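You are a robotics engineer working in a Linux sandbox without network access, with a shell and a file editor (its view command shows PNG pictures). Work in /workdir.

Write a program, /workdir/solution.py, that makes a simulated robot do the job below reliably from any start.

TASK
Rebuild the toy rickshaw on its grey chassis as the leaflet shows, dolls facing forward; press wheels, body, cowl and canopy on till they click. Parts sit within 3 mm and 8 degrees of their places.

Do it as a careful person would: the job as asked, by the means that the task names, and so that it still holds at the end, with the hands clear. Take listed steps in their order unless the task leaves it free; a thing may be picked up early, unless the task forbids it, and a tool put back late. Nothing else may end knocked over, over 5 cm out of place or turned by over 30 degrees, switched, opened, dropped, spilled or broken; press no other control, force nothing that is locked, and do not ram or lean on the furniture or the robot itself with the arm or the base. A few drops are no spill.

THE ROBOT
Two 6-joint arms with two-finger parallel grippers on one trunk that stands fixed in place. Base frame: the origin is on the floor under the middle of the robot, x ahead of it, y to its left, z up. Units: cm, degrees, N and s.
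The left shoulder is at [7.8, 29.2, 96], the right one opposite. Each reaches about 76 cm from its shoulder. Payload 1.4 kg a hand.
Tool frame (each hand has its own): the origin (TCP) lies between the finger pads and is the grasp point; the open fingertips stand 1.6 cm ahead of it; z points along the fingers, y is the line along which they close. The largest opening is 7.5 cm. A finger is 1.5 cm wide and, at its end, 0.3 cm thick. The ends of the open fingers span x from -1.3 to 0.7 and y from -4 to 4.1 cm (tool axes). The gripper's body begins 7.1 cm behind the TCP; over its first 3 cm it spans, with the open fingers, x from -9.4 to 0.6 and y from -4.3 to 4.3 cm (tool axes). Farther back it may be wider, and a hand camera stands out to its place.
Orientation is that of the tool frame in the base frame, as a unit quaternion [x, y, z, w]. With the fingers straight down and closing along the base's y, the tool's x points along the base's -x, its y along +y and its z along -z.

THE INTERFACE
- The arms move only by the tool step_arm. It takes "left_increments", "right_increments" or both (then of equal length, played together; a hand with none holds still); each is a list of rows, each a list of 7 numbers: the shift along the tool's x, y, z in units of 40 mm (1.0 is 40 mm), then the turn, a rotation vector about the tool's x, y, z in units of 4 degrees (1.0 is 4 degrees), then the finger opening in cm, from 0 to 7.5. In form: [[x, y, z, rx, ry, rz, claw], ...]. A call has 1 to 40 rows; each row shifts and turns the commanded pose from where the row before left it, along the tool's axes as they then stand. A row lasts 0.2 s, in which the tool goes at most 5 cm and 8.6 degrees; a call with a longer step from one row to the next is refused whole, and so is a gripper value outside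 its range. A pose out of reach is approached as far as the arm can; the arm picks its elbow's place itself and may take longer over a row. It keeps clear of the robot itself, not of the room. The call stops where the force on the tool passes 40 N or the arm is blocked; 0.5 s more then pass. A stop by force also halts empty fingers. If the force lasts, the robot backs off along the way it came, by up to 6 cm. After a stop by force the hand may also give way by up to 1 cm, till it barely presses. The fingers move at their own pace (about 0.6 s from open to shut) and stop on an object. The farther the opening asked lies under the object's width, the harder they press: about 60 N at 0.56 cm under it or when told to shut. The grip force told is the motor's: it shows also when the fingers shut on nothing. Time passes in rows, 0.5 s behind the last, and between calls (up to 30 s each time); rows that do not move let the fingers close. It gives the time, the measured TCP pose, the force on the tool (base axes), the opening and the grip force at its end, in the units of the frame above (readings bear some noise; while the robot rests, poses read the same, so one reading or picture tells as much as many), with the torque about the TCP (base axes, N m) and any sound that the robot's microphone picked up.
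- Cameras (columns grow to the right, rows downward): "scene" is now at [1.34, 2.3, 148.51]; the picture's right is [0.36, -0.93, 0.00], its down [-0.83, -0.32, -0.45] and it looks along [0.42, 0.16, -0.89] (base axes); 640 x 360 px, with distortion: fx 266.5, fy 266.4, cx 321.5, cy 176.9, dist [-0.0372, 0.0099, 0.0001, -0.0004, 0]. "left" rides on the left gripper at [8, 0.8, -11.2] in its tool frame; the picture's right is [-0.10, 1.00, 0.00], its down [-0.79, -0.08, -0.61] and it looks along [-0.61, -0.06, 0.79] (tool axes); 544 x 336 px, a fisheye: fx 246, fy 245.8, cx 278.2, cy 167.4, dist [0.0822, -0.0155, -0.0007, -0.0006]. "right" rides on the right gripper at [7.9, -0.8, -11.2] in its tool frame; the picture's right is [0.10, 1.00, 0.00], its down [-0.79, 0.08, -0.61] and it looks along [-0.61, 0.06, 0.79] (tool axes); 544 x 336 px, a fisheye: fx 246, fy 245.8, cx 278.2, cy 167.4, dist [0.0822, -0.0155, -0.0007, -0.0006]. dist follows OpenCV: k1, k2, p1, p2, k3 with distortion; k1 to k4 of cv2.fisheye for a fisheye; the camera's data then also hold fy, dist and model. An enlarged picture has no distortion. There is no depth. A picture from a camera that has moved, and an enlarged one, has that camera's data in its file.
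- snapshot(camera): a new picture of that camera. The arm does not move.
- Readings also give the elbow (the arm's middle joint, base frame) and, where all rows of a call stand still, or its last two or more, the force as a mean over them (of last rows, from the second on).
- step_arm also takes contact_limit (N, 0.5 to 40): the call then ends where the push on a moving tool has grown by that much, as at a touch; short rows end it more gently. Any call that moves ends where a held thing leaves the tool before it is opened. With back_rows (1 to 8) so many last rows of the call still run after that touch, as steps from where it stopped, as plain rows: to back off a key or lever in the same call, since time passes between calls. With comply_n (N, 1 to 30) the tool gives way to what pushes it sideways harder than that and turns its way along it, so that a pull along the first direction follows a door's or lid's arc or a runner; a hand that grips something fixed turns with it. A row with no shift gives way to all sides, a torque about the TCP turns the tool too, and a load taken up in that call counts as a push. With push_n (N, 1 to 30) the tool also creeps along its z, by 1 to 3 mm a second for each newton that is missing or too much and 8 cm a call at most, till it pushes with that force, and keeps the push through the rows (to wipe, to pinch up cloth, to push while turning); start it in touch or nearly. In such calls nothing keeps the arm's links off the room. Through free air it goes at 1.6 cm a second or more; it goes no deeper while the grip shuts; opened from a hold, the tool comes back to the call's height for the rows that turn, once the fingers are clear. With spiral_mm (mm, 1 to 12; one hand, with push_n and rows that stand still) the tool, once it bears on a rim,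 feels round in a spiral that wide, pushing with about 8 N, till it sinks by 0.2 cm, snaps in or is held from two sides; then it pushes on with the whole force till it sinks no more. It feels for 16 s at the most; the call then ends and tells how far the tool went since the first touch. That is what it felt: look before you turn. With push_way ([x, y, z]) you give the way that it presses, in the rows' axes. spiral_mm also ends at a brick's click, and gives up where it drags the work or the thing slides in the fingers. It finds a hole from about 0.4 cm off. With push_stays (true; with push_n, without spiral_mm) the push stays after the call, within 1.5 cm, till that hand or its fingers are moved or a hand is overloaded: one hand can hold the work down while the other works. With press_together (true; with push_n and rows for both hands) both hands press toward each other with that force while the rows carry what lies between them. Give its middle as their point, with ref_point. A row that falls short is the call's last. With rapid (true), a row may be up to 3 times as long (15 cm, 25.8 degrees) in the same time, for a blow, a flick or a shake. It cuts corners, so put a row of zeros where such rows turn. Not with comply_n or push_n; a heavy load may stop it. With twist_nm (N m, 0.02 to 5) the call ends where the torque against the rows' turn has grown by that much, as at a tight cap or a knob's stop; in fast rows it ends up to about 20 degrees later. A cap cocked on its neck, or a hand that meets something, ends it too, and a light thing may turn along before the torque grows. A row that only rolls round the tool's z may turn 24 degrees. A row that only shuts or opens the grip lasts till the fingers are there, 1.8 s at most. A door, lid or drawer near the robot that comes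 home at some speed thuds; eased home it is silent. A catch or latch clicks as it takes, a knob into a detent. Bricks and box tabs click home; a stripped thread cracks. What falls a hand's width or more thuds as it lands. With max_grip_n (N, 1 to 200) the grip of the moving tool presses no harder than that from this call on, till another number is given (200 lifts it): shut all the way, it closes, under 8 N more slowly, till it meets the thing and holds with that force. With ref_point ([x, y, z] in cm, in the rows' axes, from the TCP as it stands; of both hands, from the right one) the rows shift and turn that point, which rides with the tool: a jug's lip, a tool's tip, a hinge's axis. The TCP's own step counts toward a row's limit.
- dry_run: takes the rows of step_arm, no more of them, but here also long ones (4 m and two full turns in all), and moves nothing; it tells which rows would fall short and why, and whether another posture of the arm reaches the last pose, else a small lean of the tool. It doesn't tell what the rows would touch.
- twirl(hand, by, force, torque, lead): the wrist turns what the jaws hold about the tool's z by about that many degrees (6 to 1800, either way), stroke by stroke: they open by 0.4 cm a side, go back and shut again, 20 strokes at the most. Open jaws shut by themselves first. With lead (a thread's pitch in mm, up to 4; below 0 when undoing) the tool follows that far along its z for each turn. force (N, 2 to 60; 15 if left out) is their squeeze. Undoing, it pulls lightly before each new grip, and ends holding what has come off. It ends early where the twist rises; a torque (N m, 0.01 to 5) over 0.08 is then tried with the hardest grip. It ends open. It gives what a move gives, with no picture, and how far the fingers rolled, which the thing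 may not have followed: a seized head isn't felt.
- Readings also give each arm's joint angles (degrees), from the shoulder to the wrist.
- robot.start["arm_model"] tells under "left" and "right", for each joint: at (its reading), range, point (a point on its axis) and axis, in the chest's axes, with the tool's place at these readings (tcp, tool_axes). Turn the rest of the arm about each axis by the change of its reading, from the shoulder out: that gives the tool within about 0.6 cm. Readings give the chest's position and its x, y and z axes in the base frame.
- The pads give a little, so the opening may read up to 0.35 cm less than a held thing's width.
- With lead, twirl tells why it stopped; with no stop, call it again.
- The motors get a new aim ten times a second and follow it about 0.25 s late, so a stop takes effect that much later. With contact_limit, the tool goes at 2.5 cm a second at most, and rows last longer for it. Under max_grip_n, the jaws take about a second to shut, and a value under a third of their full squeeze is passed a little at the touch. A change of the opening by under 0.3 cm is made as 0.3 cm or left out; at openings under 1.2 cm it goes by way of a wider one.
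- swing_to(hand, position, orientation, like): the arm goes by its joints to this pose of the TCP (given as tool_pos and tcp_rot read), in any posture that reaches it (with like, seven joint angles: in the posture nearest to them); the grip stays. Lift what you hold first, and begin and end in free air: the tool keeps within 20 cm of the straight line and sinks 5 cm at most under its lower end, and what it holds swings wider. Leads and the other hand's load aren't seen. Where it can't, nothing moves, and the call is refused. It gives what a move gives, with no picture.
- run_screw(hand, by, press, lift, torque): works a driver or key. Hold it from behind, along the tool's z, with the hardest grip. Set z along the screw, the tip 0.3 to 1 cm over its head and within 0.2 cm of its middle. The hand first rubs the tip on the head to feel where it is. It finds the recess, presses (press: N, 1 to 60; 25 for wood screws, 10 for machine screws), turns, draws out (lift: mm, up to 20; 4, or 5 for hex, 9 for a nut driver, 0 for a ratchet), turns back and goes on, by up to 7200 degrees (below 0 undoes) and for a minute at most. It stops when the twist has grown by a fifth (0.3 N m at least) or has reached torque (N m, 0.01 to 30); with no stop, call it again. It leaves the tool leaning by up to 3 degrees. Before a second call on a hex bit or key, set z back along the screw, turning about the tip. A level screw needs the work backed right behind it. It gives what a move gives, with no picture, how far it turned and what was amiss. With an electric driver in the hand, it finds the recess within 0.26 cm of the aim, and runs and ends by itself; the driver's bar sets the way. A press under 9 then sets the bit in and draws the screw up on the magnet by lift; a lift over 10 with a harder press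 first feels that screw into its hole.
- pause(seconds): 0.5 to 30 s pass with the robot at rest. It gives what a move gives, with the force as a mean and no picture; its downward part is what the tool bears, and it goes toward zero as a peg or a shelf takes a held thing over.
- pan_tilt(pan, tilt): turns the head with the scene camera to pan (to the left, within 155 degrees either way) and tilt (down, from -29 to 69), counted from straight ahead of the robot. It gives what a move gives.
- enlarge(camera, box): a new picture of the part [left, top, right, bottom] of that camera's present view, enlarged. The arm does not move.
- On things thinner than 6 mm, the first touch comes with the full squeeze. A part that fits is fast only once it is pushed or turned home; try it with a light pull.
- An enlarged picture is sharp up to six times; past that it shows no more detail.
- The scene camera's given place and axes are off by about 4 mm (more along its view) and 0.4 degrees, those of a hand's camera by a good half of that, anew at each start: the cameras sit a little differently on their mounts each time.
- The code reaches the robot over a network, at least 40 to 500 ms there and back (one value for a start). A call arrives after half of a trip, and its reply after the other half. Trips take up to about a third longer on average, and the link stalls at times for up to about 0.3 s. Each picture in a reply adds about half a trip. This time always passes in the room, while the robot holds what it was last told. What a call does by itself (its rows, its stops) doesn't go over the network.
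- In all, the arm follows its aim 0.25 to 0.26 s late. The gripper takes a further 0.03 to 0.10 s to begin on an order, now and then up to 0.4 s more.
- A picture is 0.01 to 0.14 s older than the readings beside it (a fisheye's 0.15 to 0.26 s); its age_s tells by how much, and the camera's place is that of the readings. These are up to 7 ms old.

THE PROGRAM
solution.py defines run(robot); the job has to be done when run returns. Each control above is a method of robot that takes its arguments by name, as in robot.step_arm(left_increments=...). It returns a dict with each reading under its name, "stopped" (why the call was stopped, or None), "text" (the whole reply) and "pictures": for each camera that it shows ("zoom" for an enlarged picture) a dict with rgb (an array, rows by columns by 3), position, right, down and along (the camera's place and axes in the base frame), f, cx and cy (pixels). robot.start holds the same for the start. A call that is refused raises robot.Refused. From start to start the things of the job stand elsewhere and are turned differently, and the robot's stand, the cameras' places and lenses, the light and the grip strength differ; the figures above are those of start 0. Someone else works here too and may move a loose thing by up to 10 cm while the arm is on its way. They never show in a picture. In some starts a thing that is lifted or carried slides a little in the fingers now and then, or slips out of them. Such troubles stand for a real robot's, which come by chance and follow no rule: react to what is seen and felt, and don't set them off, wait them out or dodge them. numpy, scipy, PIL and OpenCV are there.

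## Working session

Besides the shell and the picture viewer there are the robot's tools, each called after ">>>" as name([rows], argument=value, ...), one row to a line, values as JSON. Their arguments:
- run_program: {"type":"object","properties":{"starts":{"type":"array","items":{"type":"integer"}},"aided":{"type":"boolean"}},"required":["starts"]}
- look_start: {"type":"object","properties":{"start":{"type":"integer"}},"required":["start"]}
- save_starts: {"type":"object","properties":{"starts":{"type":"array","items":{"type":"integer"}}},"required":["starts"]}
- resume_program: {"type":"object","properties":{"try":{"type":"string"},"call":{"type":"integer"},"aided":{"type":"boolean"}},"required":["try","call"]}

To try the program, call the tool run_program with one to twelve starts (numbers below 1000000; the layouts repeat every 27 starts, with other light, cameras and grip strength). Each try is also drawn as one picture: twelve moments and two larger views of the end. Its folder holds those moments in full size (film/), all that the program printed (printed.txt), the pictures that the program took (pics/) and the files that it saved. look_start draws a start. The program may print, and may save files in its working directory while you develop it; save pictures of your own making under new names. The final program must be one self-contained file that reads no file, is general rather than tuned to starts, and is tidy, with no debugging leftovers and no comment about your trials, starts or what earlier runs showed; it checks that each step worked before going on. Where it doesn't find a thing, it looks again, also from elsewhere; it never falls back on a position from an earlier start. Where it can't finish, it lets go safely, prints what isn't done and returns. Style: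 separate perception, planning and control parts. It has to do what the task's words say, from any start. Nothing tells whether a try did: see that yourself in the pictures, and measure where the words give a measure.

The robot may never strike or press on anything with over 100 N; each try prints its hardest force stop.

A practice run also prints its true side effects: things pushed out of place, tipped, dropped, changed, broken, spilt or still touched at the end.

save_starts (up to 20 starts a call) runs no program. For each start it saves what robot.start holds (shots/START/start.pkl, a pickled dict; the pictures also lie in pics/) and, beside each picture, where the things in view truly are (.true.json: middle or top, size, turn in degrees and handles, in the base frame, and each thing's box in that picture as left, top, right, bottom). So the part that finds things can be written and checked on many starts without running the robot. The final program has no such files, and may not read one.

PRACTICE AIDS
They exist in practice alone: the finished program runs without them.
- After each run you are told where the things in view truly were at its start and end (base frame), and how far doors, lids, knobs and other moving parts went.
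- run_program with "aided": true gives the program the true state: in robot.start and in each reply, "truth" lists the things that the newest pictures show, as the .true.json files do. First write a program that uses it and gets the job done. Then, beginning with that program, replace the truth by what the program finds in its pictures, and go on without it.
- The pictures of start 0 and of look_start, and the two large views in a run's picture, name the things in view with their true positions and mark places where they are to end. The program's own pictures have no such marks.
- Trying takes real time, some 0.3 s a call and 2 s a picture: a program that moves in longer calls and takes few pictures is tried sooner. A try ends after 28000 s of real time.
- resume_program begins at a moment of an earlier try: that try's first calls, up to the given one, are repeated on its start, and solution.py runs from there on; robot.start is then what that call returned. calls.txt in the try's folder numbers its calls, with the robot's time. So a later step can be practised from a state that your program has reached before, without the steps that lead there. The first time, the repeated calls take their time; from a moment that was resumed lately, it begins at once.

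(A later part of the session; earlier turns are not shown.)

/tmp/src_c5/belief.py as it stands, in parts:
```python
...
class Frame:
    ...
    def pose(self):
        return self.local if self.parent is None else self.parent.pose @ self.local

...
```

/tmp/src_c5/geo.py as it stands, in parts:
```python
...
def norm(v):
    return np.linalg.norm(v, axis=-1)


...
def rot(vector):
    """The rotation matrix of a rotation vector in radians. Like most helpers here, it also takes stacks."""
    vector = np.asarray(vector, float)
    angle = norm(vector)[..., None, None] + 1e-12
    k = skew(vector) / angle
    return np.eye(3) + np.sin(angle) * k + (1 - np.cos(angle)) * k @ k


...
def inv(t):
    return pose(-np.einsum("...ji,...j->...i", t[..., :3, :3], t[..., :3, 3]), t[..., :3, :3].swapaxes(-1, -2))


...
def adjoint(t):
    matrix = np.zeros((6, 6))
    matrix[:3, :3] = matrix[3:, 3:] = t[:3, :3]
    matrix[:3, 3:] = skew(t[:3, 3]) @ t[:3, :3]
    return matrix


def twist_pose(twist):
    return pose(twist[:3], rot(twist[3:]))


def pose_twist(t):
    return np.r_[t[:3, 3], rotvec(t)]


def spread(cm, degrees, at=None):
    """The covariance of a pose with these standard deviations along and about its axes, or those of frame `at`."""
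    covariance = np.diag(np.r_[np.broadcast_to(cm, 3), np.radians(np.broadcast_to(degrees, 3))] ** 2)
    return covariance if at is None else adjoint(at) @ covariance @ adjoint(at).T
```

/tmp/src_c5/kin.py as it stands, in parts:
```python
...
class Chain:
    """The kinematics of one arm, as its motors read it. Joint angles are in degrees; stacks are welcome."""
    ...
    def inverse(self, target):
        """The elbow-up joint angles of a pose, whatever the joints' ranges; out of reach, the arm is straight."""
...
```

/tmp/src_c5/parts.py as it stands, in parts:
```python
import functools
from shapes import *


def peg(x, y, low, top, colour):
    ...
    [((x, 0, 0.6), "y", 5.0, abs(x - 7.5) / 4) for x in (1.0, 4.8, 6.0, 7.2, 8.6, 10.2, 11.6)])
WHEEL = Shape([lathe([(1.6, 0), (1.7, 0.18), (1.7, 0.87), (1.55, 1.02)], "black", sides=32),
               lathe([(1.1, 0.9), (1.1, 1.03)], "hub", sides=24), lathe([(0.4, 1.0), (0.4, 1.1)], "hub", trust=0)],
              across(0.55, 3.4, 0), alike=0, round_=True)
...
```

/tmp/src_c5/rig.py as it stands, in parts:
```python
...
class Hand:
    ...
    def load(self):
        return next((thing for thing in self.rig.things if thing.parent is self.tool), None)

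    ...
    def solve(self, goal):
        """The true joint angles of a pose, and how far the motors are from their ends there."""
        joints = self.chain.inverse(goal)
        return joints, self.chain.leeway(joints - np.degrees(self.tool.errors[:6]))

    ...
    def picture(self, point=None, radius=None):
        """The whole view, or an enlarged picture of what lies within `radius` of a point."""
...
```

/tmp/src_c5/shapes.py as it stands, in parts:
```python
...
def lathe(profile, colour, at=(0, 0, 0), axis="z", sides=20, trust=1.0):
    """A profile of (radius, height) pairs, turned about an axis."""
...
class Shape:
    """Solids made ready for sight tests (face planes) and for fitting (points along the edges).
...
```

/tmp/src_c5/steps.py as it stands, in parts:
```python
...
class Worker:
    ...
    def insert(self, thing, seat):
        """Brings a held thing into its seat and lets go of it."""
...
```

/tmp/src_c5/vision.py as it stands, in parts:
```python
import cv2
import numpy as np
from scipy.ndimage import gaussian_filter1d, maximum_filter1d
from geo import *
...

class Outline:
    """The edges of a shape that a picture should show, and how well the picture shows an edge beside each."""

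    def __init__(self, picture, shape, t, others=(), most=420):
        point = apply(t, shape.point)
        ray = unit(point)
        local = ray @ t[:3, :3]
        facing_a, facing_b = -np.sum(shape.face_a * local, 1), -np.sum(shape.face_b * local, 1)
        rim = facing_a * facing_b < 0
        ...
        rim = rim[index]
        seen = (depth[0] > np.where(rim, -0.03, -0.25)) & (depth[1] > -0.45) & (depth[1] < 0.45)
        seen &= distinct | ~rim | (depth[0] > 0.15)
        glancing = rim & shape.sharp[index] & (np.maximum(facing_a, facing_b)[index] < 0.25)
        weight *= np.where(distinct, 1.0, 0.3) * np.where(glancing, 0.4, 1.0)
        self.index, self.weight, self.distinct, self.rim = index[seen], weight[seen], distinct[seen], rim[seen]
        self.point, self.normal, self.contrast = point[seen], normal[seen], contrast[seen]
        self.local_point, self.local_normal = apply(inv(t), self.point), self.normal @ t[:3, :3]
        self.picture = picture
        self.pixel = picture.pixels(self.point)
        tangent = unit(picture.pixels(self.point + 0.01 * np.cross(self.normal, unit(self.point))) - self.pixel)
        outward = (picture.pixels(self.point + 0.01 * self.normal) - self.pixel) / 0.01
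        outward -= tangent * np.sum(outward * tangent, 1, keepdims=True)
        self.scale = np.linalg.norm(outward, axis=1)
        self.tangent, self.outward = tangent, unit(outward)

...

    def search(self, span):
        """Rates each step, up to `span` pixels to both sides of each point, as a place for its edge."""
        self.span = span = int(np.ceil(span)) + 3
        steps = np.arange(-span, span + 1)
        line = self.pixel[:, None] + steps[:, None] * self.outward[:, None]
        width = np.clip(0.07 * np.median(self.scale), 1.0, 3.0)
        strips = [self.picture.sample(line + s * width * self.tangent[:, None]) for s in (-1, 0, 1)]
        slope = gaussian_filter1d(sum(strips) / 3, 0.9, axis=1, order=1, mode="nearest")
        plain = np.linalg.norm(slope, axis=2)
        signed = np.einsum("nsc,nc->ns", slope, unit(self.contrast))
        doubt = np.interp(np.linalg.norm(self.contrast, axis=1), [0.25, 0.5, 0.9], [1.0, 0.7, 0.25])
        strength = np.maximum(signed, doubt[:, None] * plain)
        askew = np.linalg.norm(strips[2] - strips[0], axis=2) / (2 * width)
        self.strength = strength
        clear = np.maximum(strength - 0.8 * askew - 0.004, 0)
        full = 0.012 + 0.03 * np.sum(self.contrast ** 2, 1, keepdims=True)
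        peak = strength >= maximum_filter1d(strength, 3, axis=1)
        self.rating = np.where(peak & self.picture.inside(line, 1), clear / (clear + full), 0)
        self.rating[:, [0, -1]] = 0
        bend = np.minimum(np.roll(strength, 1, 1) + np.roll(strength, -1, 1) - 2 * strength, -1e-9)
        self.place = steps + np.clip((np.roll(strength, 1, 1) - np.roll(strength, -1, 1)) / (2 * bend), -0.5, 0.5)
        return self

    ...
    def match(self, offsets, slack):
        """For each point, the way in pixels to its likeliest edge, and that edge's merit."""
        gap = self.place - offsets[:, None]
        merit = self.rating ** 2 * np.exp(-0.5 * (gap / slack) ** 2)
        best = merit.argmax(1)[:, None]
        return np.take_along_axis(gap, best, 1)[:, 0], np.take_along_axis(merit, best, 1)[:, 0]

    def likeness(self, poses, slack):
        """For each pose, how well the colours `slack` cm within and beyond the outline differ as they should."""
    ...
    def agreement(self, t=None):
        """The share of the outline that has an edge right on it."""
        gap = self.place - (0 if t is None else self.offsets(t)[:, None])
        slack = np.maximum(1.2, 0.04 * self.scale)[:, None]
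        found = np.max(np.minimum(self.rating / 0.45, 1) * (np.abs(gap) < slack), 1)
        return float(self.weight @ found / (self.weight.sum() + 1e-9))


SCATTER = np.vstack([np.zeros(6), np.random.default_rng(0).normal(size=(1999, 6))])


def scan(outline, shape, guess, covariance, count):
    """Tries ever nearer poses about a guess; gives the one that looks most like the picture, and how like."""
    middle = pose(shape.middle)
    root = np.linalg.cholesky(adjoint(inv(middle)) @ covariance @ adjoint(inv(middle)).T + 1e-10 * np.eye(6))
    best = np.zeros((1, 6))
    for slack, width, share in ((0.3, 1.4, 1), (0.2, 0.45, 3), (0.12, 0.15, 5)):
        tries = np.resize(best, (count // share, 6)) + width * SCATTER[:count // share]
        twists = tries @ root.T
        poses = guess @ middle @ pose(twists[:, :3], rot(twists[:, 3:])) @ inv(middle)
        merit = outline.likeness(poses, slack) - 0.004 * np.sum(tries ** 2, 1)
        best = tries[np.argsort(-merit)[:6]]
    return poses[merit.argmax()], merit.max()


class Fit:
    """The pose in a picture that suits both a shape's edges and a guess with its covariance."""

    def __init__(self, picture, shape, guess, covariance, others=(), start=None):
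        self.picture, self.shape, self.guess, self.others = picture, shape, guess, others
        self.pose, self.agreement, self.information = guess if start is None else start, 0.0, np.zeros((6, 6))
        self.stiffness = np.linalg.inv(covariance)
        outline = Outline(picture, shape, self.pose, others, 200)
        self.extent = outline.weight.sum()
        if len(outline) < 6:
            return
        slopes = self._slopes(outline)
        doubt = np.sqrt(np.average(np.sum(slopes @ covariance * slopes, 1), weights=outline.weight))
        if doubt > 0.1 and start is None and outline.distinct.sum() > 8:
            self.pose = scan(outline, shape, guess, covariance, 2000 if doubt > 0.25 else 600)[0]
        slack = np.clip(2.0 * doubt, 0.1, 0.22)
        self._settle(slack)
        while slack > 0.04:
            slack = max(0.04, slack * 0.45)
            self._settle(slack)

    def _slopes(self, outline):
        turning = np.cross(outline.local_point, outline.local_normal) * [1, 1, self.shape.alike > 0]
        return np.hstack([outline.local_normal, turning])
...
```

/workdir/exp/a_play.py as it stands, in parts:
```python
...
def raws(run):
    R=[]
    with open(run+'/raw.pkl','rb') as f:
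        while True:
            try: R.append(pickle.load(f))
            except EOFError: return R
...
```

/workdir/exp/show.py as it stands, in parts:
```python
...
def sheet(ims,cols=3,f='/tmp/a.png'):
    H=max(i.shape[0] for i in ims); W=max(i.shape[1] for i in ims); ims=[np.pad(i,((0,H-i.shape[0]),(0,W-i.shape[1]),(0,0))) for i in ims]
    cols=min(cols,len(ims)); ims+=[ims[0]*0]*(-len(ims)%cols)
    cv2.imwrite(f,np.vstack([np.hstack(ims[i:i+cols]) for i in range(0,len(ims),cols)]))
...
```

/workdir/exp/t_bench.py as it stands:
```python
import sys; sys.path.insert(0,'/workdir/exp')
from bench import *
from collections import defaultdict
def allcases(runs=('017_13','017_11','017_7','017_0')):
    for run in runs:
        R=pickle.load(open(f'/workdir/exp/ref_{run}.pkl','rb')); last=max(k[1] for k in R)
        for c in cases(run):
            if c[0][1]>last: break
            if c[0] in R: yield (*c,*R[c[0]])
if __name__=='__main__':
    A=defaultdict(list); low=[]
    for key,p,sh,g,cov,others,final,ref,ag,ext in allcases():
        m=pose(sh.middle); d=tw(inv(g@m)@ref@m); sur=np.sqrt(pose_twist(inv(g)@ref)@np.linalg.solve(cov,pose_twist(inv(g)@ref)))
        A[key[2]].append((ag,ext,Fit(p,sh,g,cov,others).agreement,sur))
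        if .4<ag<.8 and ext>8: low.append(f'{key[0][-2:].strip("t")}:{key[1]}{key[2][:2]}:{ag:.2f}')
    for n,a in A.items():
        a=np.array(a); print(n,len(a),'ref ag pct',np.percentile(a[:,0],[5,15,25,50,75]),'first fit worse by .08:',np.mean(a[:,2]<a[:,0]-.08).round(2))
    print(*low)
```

View /tmp/a.png

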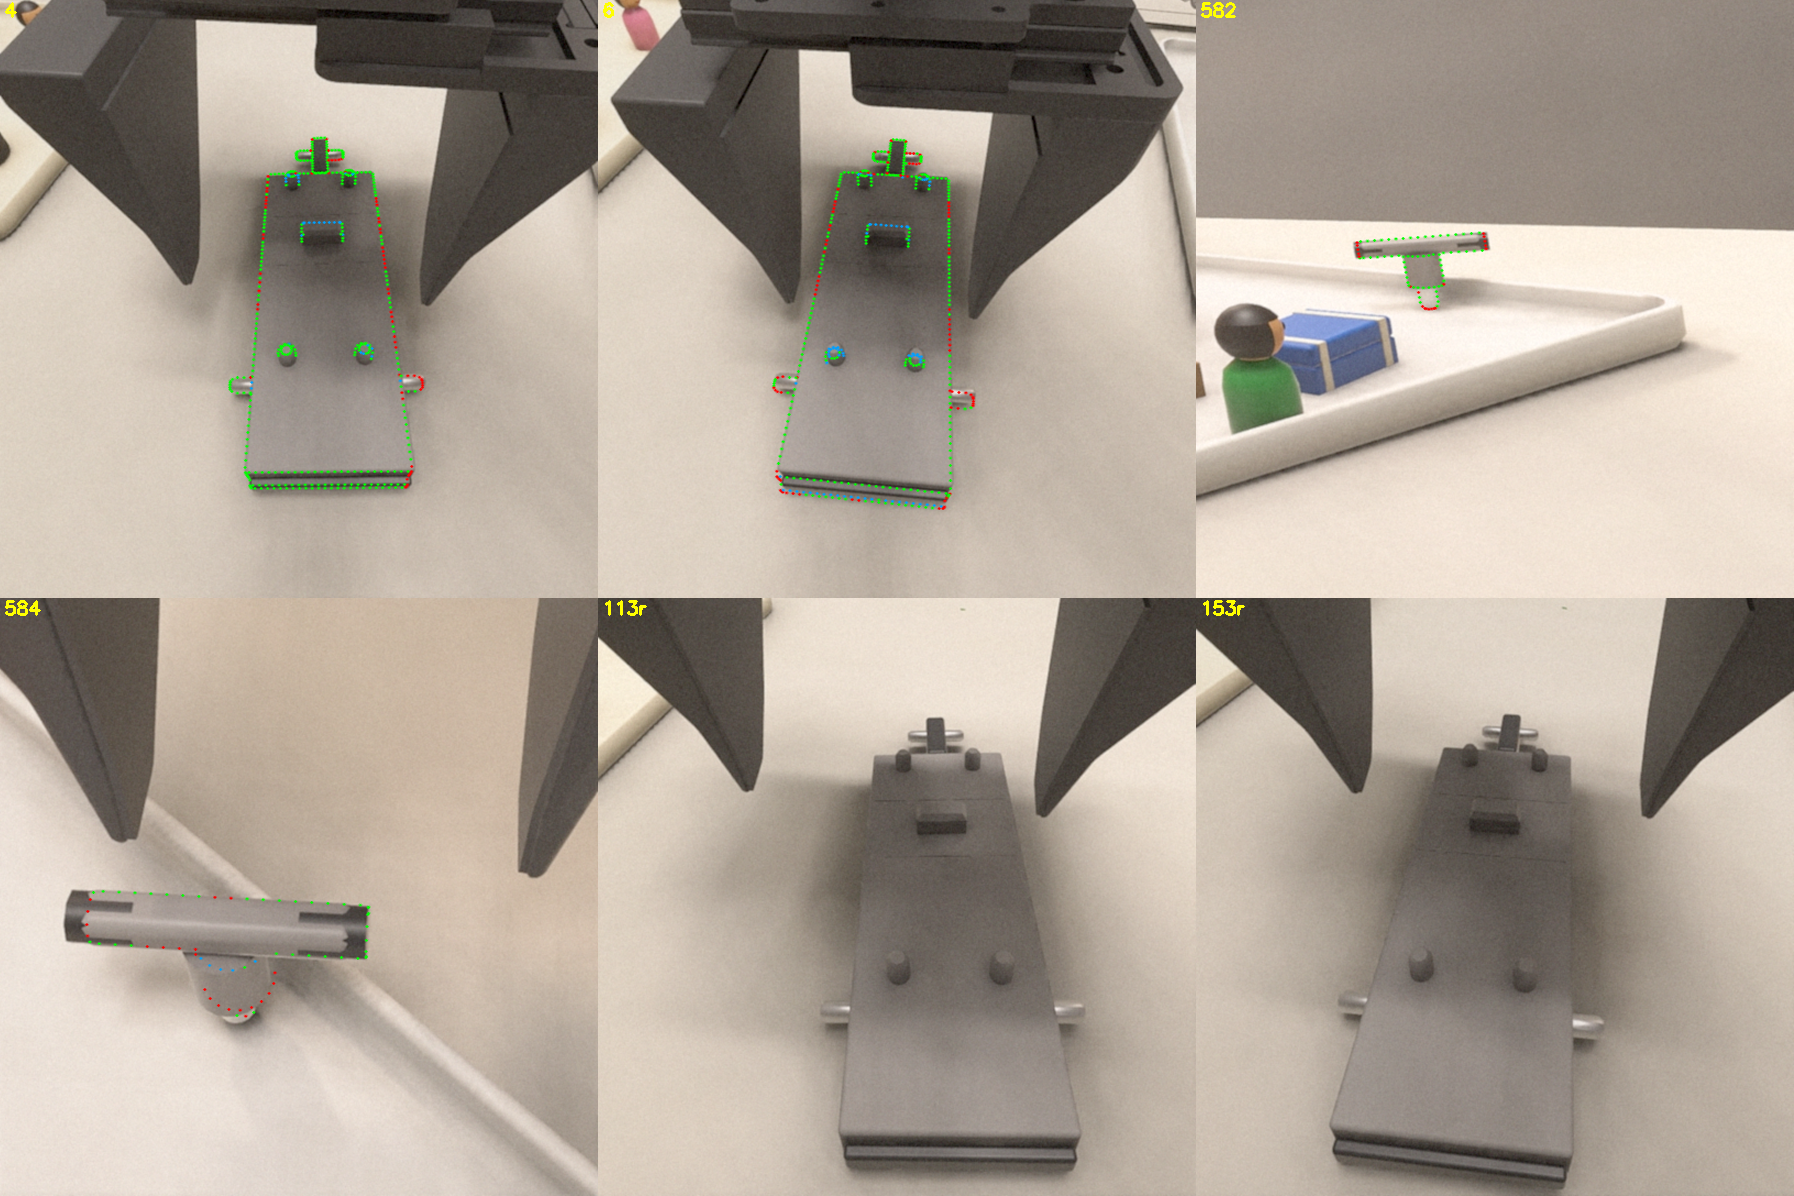

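```bash
cd /workdir && python - <<'E'
s=open('src/vision.py').read()
a=s.index('SCATTER = np.vstack')
s=s[:a]+'''SCATTER = np.vstack([np.zeros(6), np.random.default_rng(0).normal(size=(1999, 6))])


def scan(outline, shape, guess, covariance, count):
    """Tries ever nearer poses about a guess; gives the one whose colours look most like the picture, and how like."""
    middle = pose(shape.middle)
    root = np.linalg.cholesky(adjoint(inv(middle)) @ covariance @ adjoint(inv(middle)).T + 1e-10 * np.eye(6))
    best = np.zeros((1, 6))
    for slack, width, share in ((0.3, 1.4, 1), (0.2, 0.45, 3), (0.12, 0.15, 5)):
        tries = np.resize(best, (count // share, 6)) + width * SCATTER[:count // share]
        twists = tries @ root.T
        poses = guess @ middle @ pose(twists[:, :3], rot(twists[:, 3:])) @ inv(middle)
        merit = outline.likeness(poses, slack) - 0.004 * np.sum(tries ** 2, 1)
        best = tries[np.argsort(-merit)[:6]]
    return poses[merit.argmax()], merit.max()


def alignments(outline, covariance):
    """A few small and unlike twists of a shape that bring much of its outline onto edges of the picture."""
    doubt, scale = outline.doubt(covariance), np.median(outline.scale)
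    root = np.linalg.cholesky(covariance + 1e-10 * np.eye(6)) * min(1, 0.3 / doubt)
    outline.search(np.clip(3.2 * doubt, 0.15, 1) * scale)
    slopes = (outline.slopes * outline.scale[:, None] @ root).astype(np.float32)
    weight, steps = outline.weight / outline.weight.sum(), outline.rating.shape[1]
    best = np.zeros((1, 6))
    for slack, width, count, kept in ((0.09, 1.3, 2000, 8), (0.06, 0.35, 1000, 8), (0.04, 0.12, 660, 3)):
        reach = max(1, slack * scale)
        bell = -0.5 * (np.arange(-int(2.5 * reach), int(2.5 * reach) + 1) / reach) ** 2
        found = np.exp(grey_dilation(np.log(np.minimum(outline.rating / CLEAR_EDGE, 1) + 1e-9), structure=bell[None]))
        found[:, [0, -1]] = 0
        tries = np.resize(best, (count, 6)) + width * SCATTER[:count]
        offsets = tries.astype(np.float32) @ slopes.T
        places = np.clip((offsets + outline.span + 0.5).astype(np.int32), 0, steps - 1) + steps * np.arange(len(found))
        merit = found.ravel()[places] @ weight - 0.004 * np.sum(tries ** 2, 1)
        order, chosen = np.argsort(-merit)[:300], []
        while len(order) and len(chosen) < kept:
            chosen.append(order[0])
            order = order[(offsets[order] - offsets[order[0]]) ** 2 @ weight > (0.07 * scale) ** 2]
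        best = tries[chosen]
    return best[merit[chosen] > merit.max() - 0.08] @ root.T


class Fit:
    """The pose near `start` that suits both a shape's edges in a picture and a guess with its covariance."""

    def __init__(self, picture, shape, guess, covariance, others, start, slack):
        self.picture, self.shape, self.guess, self.others = picture, shape, guess, others
        self.pose, self.information, self.stiffness = start, np.zeros((6, 6)), np.linalg.inv(covariance)
        for slack in np.geomspace(slack, 0.042, 2 + (slack > 0.13)):
            self._settle(slack)

    def _settle(self, slack):
        outline = Outline(self.picture, self.shape, self.pose, self.others)
        self.extent, self.agreement = outline.weight.sum(), 0.0
        if len(outline) < 6:
            return
        scale = np.median(outline.scale)
        outline.search(max(3.0, 2.5 * slack * scale))
        slopes = np.column_stack([outline.slopes, outline.rim]) * outline.scale[:, None]
        swelling = 0.0
        for narrowing in (1.0, 0.8, 0.6, 0.5, 0.4):
            reach = max(0.9, narrowing * slack * scale)
            gap, merit = outline.match(outline.offsets(self.pose) + swelling * slopes[:, 6], reach)
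            weight = merit * outline.weight / (0.3 + (0.012 * scale) ** 2 + 0.1 * reach ** 2)
            normal, pull = (slopes.T * weight) @ slopes, slopes.T @ (weight * gap)
            firmness = 1 / (0.012 ** 2 + (0.3 / scale) ** 2)
            normal[6, 6] += firmness
            pull[6] -= firmness * swelling
            self.information = normal[:6, :6] - np.outer(normal[6, :6], normal[6, :6]) / normal[6, 6]
            normal[:6, :6] += self.stiffness
            pull[:6] -= self.stiffness @ self.twist
            step = np.linalg.solve(normal, pull)
            self.pose, swelling = self.pose @ twist_pose(step[:6]), swelling + step[6]
        self.agreement = outline.agreement(self.pose)

    @property
    def twist(self):
        return pose_twist(inv(self.guess) @ self.pose)

    @property
    def surprise(self):
        """How many standard deviations the fit lies from the guess."""
        return float(np.sqrt(self.twist @ self.stiffness @ self.twist))

    @property
    def merit(self):
        return self.agreement - 0.004 * self.surprise ** 2


def best_fit(picture, shape, guess, covariance, others):
    """The best of the fits that begin at the guess, where the colours point, and where nearby edges do."""
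    fit = functools.partial(Fit, picture, shape, guess, covariance, others)
    outline = Outline(picture, shape, guess, others, 130)
    doubt = outline.doubt(covariance) if len(outline) > 5 else 0
    slack = np.clip(2 * doubt, 0.1, 0.22)
    fits = [fit(guess, slack)]

    def best():
        return max((each for each in fits if each.extent >= 0.7 * fits[0].extent), key=lambda each: each.merit)

    if fits[0].agreement < 0.9 and doubt > 0.1 and outline.distinct.sum() > 8:
        fits.append(fit(scan(outline, shape, guess, covariance, 2000 if doubt > 0.25 else 600)[0], slack))
    if best().agreement < 0.9 and doubt > 0.03:
        near = best().pose if doubt > 0.3 else guess
        outline = Outline(picture, shape, near, others, 130)
        if len(outline) > 5:
            fits += [fit(near @ twist_pose(twist), 0.1) for twist in alignments(outline, covariance)]
    return best()
'''
s=s.replace("import cv2\nimport numpy as np\nfrom scipy.ndimage import gaussian_filter1d, maximum_filter1d","import functools\nimport cv2\nimport numpy as np\nfrom scipy.ndimage import gaussian_filter1d, grey_dilation, maximum_filter1d")
s=s.replace("""        self.picture = picture
        self.pixel =""","""        self.slopes = np.hstack([self.local_normal, np.cross(self.local_point, self.local_normal) * [1, 1, shape.alike > 0]])
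        self.picture = picture
        self.pixel =""")
s=s.replace("""    def search(self, span):""",'''    def doubt(self, covariance):
        """By how many cm the outline may be off if the pose has this covariance."""
        return np.sqrt(np.average(np.sum(self.slopes @ covariance * self.slopes, 1), weights=self.weight))

    def search(self, span):''')
s=s.replace("np.minimum(self.rating / 0.45, 1)","np.minimum(self.rating / CLEAR_EDGE, 1)").replace("        self.strength = strength\n","")
s=s.replace("class Outline:","CLEAR_EDGE = 0.45  # the rating from which an edge counts in full\n\n\nclass Outline:")
open('src/vision.py','w').write(s)
s=open('src/parts.py').read()
s=s.replace("""WHEEL = Shape([lathe([(1.6, 0), (1.7, 0.18), (1.7, 0.87), (1.55, 1.02)], "black", sides=32),
               lathe([(1.1, 0.9), (1.1, 1.03)], "hub", sides=24), lathe([(0.4, 1.0), (0.4, 1.1)], "hub", trust=0)],""",
"""WHEEL = Shape([lathe([(1.55, 0), (1.7, 0.22), (1.7, 0.87), (1.55, 1.02)], "black", sides=32),
               lathe([(1.1, 0.9), (1.1, 1.025)], "hub", sides=24, trust=0.5),
               lathe([(0.3, -0.005), (0.3, 0.1)], "hole", sides=12, trust=0.7)],""")
open('src/parts.py','w').write(s)
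E
cat > exp/t_search.py <<'E'
import sys; sys.path.insert(0,'/workdir/exp')
from t_bench import *
if __name__=='__main__':
    rnd=np.random.default_rng(0); A=defaultdict(list); extra=float(sys.argv[2])
    for i,(key,p,sh,g,cov,others,final,ref,ag,ext) in enumerate(allcases(sys.argv[1].split())):
        if ag<.66 or i%2: continue
        m=pose(sh.middle)
        if extra:
            cov=cov+spread(extra,(extra*5,extra*5,extra*12),m); g=ref@inv(twist_pose(np.linalg.cholesky(cov)@rnd.normal(size=6)))
        t0=time.time(); f=best_fit(p,sh,g,cov,others)
        A[key[2] if key[2] in('chassis','wheel','body') else 'rest'].append([f.agreement<ag-.08,f.agreement<ag-.15,time.time()-t0])
    for n,a in A.items(): print(sys.argv[2:],n,len(a),'fail,gross,time',np.mean(a,0))
E
(timeout 570 python exp/t_search.py "017_13 017_7 017_0" 0.2 & timeout 570 python exp/t_search.py "017_13 017_7 017_0" 0.6; wait) 2>&1 | tail
```

```text
['0.2'] chassis 242 fail,gross,time [0.05 0.02 0.13]
['0.2'] wheel 86 fail,gross,time [0.12 0.03 0.04]
['0.2'] body 26 fail,gross,time [0.   0.   0.09]
['0.2'] rest 55 fail,gross,time [0.05 0.04 0.03]
['0.6'] chassis 242 fail,gross,time [0.17 0.14 0.14]
['0.6'] wheel 86 fail,gross,time [0.06 0.03 0.06]
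['0.6'] body 26 fail,gross,time [0.08 0.08 0.13]
['0.6'] rest 55 fail,gross,time [0.16 0.16 0.05]
```

```bash
cd /workdir/exp && cat > a_force.py <<'E'
from a_play import *
for s in(13,7,4,9):
    R=raws(f'/workdir/runs/020_start{s}')
    for side in('left','right'):
        S=[(r,a) for n,k,a,r in R if k=='step_arm' and side+'_increments' in a and len(a[side+'_increments'])<5]
        if len(S)<10: continue
        F=np.array([r[side+'_contact_force'] for r,a in S]); d=np.diff(F,axis=0)
        P=[pose(r[side+'_tool_pos'],Rotation.from_quat(r[side+'_tcp_rot']).as_matrix()) for r,a in S]
        err=np.array([(P[i+1]-P[i]@twist_pose(np.sum(S[i+1][1][side+'_increments'],0)[:6]*ROW_UNITS))[:3,3] for i in range(len(S)-1) if i%9!=8])
        print(s,side,'F sd',F.std(0),'dF max',np.abs(d).max(0),'norm max',norm(d).max().round(1),'move err sd',np.median(np.abs(err),0)*1.5)
print(R[60][3]['text'])
E
python a_force.py
```

```text
13 left F sd [0.79 0.8  0.5 ] dF max [2.4 2.3 1.6] norm max 2.9 move err sd [0.08 0.11 0.16]
13 right F sd [1.   1.12 0.49] dF max [4.3 3.8 1.6] norm max 5.6 move err sd [0.08 0.08 0.17]
7 left F sd [0.87 0.58 0.51] dF max [3.5 1.9 1.7] norm max 3.8 move err sd [0.11 0.06 0.11]
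7 right F sd [0.88 0.89 0.48] dF max [2.9 2.7 1.8] norm max 3.3 move err sd [0.09 0.11 0.18]
4 left F sd [1.   0.67 0.48] dF max [3.9 2.3 1.8] norm max 4.0 move err sd [0.1  0.09 0.16]
9 left F sd [1.04 0.68 0.59] dF max [4.1 2.8 1.8] norm max 5.2 move err sd [0.11 0.07 0.15]
clock: 48.7
left_tool_pos: [50.16, 13.21, 79.67]
left_tcp_rot: [-0.054, 0.99, 0.003, 0.128]
left_contact_force: [0.9, -1.0, -0.8]
left_mean force: [1.24, -0.25, -0.44]
left_moment: [0.01, 0.0, 0.0]
left_width: 7.5
left_gripper_force: 0.1
left_joint angles: [20.7, 49.2, 0.0, 75.9, 41.5, 96.2, 26.2]
left_elbow: [26.6, 22.21, 113.3]
right_tool_pos: [31.06, -12.23, 100.25]
right_tcp_rot: [-0.001, 1.0, 0.003, 0.001]
right_contact_force: [-0.8, 1.1, -1.0]
right_mean force: [0.01, -0.09, -0.21]
right_moment: [0.0, 0.02, 0.02]
right_width: 7.5
right_gripper_force: 0.1
right_joint angles: [31.0, 16.0, 0.0, 81.2, 82.7, 89.8, 30.9]
right_elbow: [13.9, -25.21, 121.39]
left joints allow a turn about the tool's z of: [150.0, -90.0]
chest position: [-0.02, -0.0, 95.99]
chest axes: [[1.0, 0.0, 0.0], [0.0, 1.0, 0.0], [0.0, 0.0, 1.0]]
```

```bash
cd /workdir/exp && cat > a_fric.py <<'E'
from a_play import *
def track(s,side,run='020'):
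    R=raws(f'/workdir/runs/{run}_start{s}'); st=pickle.load(open(f'/workdir/shots/{s}/start.pkl','rb')); ch=Chain(st,side)
    rd=lambda r:pose(r[side+'_tool_pos'],Rotation.from_quat(r[side+'_tcp_rot']).as_matrix())
    aim=rd(st); out=[]
    for n,k,a,r in R:
        if k=='step_arm' and side+'_increments' in a:
            for row in a[side+'_increments']: aim=aim@twist_pose(np.array(row[:6])*ROW_UNITS)
            out.append((ch.inverse(aim),ch.inverse(rd(r)),len(a[side+'_increments']),n,r[side+'_contact_force']))
    return ch,[np.array(x) for x in zip(*out)]
if __name__=='__main__':
  ims=[]
  for s,side in((13,'left'),(7,'right'),(9,'left')):
    ch,(A,Q,L,n,F)=track(s,side); ok=np.flatnonzero((L<5)&(np.roll(L,1)<99))[1:]
    for j in range(6):
        e=A[:,j]-Q[:,j]; m=np.median(e[ok]); im=np.full((320,320,3),255,np.uint8); cv2.line(im,(160,0),(160,320),(200,)*3); cv2.line(im,(0,160),(320,160),(200,)*3)
        for i in ok: cv2.circle(im,(int(160+(A[i,j]-Q[i-1,j]-m)*100),int(160-(e[i]-m)*300)),2,(0,0,200),-1)
        cv2.putText(im,f'{s} {side} j{j+1} m {m:.2f}',(4,14),0,.5,(0,0,0)); ims.append(im)
  sheet(ims,6)
E
python a_fric.py && echo ok
```

```text
ok
```

View /tmp/a.png

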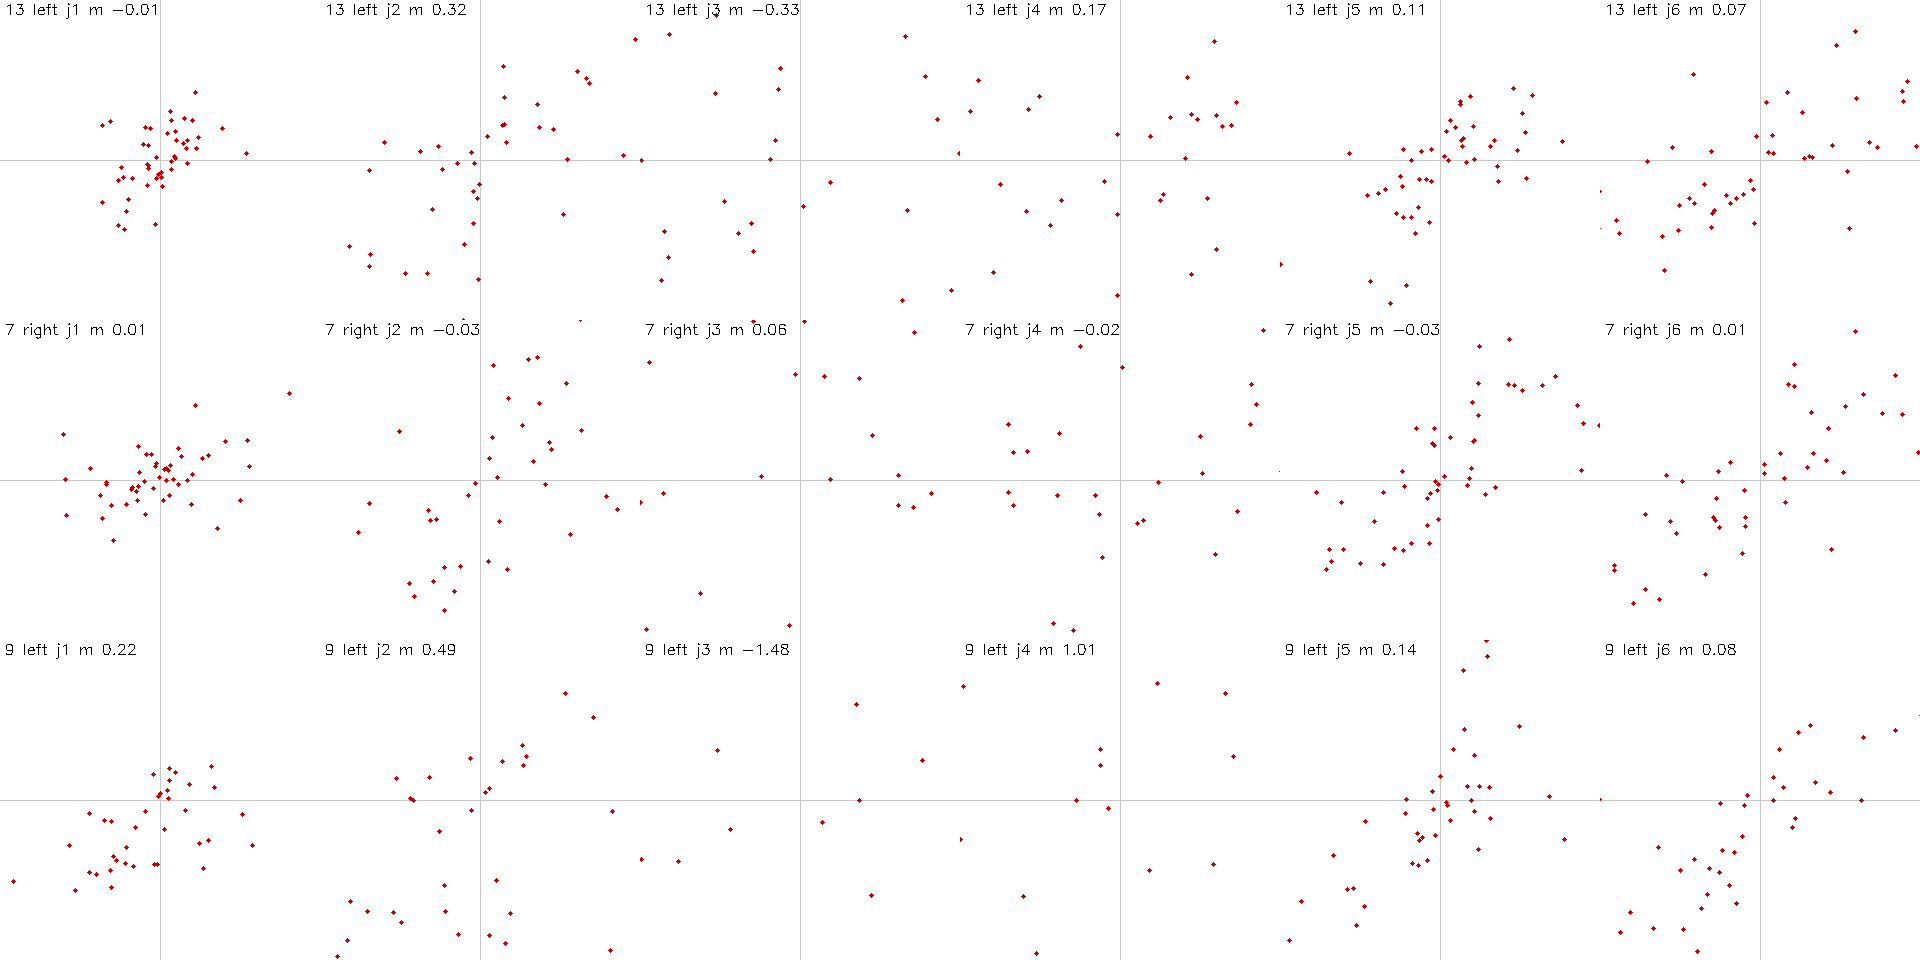

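```bash
cd /workdir/exp && cat > a_fric2.py <<'E'
from a_fric import *
ch,(A,Q,L,n,F)=track(13,'left')
for i in range(1,26): print(n[i],L[i],'cmd',(ch.pose(A[i])-ch.pose(A[i-1]))[:3,3],'err',(ch.pose(A[i])-ch.pose(Q[i]))[:3,3],'dq',(A[i]-A[i-1])[:4],'e',(A[i]-Q[i])[:4],'F',F[i])
E
python a_fric2.py | sed 's/  */ /g'
```

```text
5 4 cmd [-0.88 -0.78 -0.44] err [-0.03 -0.24 -0.19] dq [ 1.18 -1.49 3.58 -3.69] e [ 0.14 0.3 -0.14 -0.3 ] F [ 0. -1.1 -0.5]
7 4 cmd [ 0.55 -0.78 0.39] err [ 0.03 -0.12 -0.17] dq [-0.26 0.76 -2.63 0.87] e [-0.04 0.43 -0.41 0.04] F [-0.9 1. 0.1]
9 3 cmd [0.25 0.16 0.17] err [ 0.05 -0.01 -0.24] dq [-0.28 -0.16 -0.12 0.11] e [-0.15 0.31 -0.03 -0.28] F [-0.5 0.7 -0.4]
11 3 cmd [ 0.13 0.44 -0.6 ] err [ 0.04 -0.07 -0.25] dq [-0.45 0.99 -0.27 0.29] e [ 0.1 0.62 -0.49 0.1 ] F [-1.2 0.7 0.6]
13 3 cmd [-0.07 -0.45 0.58] err [-0. 0. -0.23] dq [ 0.75 -0.36 -0.68 0.51] e [ 0.01 0.22 0.15 -0.38] F [-0.7 0. -0.1]
15 3 cmd [-0.25 -0.11 -0.34] err [ 0.05 -0.11 -0.2 ] dq [-0.01 0.08 0.58 -0.75] e [-0.06 0.2 0.08 -0.52] F [ 0.6 0.2 -0.4]
17 3 cmd [-0.19 0.3 0.41] err [ 0.21 -0.07 -0.01] dq [ 0.16 -1.92 2.58 -1.37] e [-0.05 -0. 0.01 -0.47] F [-0.2 -0.4 0.4]
19 3 cmd [ 0.36 -0.11 -0.03] err [ 0.05 0. -0.14] dq [-0.35 1.2 -2.16 1.52] e [-0.04 0.33 -0.25 0.04] F [-1.3 0.9 0.7]
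21 3 cmd [ 0.29 0. -0.18] err [ 0.07 0.03 -0.19] dq [-0.09 1.06 -1.44 0.84] e [ 0.03 0.6 -0.57 0.32] F [-0.8 1. -0.8]
23 1 cmd [-2.23 -0.63 3.09] err [-0.09 -0.09 -0.03] dq [ 2.6 -7.58 6.03 -0.18] e [ 0.23 0.04 0.02 -0.01] F [ 0.7 -0.9 -1.2]
24 4 cmd [ 1.82 0.59 -2.83] err [ 0.07 0.02 -0.16] dq [-2.21 6.32 -4.36 -0.76] e [-0.01 0.38 -0.27 -0. ] F [-0.8 1. 0. ]
26 3 cmd [0.24 0.21 0.06] err [-0.02 0.17 -0.17] dq [-0.42 -0.07 -0.02 -0.12] e [-0.08 -0.07 0.56 -0.48] F [-0.1 0.3 0.4]
28 3 cmd [-0. 0.05 -0.18] err [ 0.1 0.02 -0.02] dq [ 0.05 0.17 0.18 -0.26] e [-0.06 0.31 -0.5 0.34] F [-0.1 -0.4 -0.4]
30 3 cmd [-0.06 -0.3 0.04] err [ 0.09 -0.2 0.09] dq [ 0.21 -1.09 1.76 -1.96] e [-0.01 0.01 -0.31 -0.02] F [ 0.8 -1.9 0. ]
32 3 cmd [-0.02 -0.03 0.3 ] err [ 0.04 -0.09 0. ] dq [-0.15 0.55 -1.77 1.99] e [ 0.09 0.64 -1.13 0.93] F [-0.8 -0.4 -0.5]
34 3 cmd [ 0.1 0.08 -0.15] err [ 0.04 -0.02 -0.12] dq [ 0.13 1.36 -1.95 1.66] e [ 0.04 0.61 -0.78 0.51] F [-1.4 1. 1.1]
36 3 cmd [-0.16 -0.05 -0.23] err [ 0.05 -0.08 -0.13] dq [ 0.02 0.81 -0.94 0.83] e [ 0.07 0.58 -0.73 0.36] F [-0.7 0.6 0.5]
38 3 cmd [-0.18 -0.16 -0.44] err [ 0.1 -0.16 -0.01] dq [ 0.54 -1.21 3.29 -3.57] e [ 0.09 0.38 -0.67 0.25] F [ 0. -0.3 0.4]
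40 3 cmd [0.41 0.29 0.58] err [ 0.03 -0.1 -0.15] dq [-0.6 0.18 -1.74 2.02] e [ 0.12 0.53 -0.58 0.22] F [-0.9 0.4 0.5]
42 3 cmd [-0.08 -0.19 -0.09] err [ 0.05 -0.2 -0.03] dq [ 0.19 -0.22 0.55 -0.63] e [ 0.12 0.24 -0.41 0.04] F [ 0.2 -0.7 0.1]
44 2 cmd [ 2.44 -0.59 3.13] err [ 0. -0.05 -0.13] dq [ -1.85 2.8 -12.78 9.27] e [-0.03 0.45 -0.55 0.35] F [-1.5 1.6 0.6]
45 4 cmd [-2.59 0.7 -3.11] err [ 0.12 0.07 -0.01] dq [ 1.68 -2.93 12.92 -8.98] e [-0.09 0.07 -0.09 -0.02] F [ 0.8 -0.1 0.1]
47 3 cmd [-0.45 0.06 -0.54] err [ 0.12 0.03 -0.03] dq [ 0.35 -0.16 1.65 -1.3 ] e [-0.03 0.37 -0.56 0.34] F [ 1. -1.1 -0.9]
49 3 cmd [0.54 0.06 0.61] err [ 0.05 0.09 -0.06] dq [-0.26 -0.2 -1.08 0.8 ] e [-0.08 0.04 0.09 -0.13] F [ 0.4 -1.4 -0.2]
51 3 cmd [ 0.02 -0.01 -0. ] err [-0.08 0.03 -0.18] dq [-0.11 0.36 -0.66 0.6 ] e [ 0.04 0.4 -0.27 0.25] F [-0.5 0.3 0.4]
```

```bash
cd /workdir; wc src/*.py; ls exp runs | head -80
```

```text
   152    773   6902 src/belief.py
    51    300   2430 src/eyes.py
   112    406   3149 src/geo.py
   218   1284  11776 src/job.py
    73    533   4287 src/kin.py
   123   1087   7834 src/parts.py
   441   2893  24047 src/plan.py
   206   1038   9251 src/rig.py
     6     18    139 src/scout.py
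   159   1086   8895 src/shapes.py
   325   1635  15561 src/steps.py
   287   1846  15599 src/vision.py
  2153  12899 109870 total
exp:
__pycache__
a_force.py
a_fric.py
a_fric2.py
a_play.py
a_play2.py
basic.py
bench.py
dev.py
fake.py
fk.sh
h.py
harness.py
lg.sh
mont.py
orbit.py
pm.py
ref_017_0.pkl
ref_017_11.pkl
ref_017_13.pkl
ref_017_7.pkl
refine.py
s_bench.py
show.py
t_bench.py
t_ekf.py
t_fit.py
t_play.py
t_s2.py
t_search.py
t_short.py
t_wheel.py
under.py
vision_old.py

runs:
002_start1
004_start0
005_start0
006_start0
007_start0
008_start0
008_start6
009_start0
010_start0
011_start0
011_start10
011_start3
011_start6
012_start0
012_start6
013_start11
013_start13
013_start7
014_start11
015_start11
016_start11
017_start0
017_start11
017_start13
017_start7
018_start0
019_start0
020_start13
020_start4
020_start7
020_start9
```

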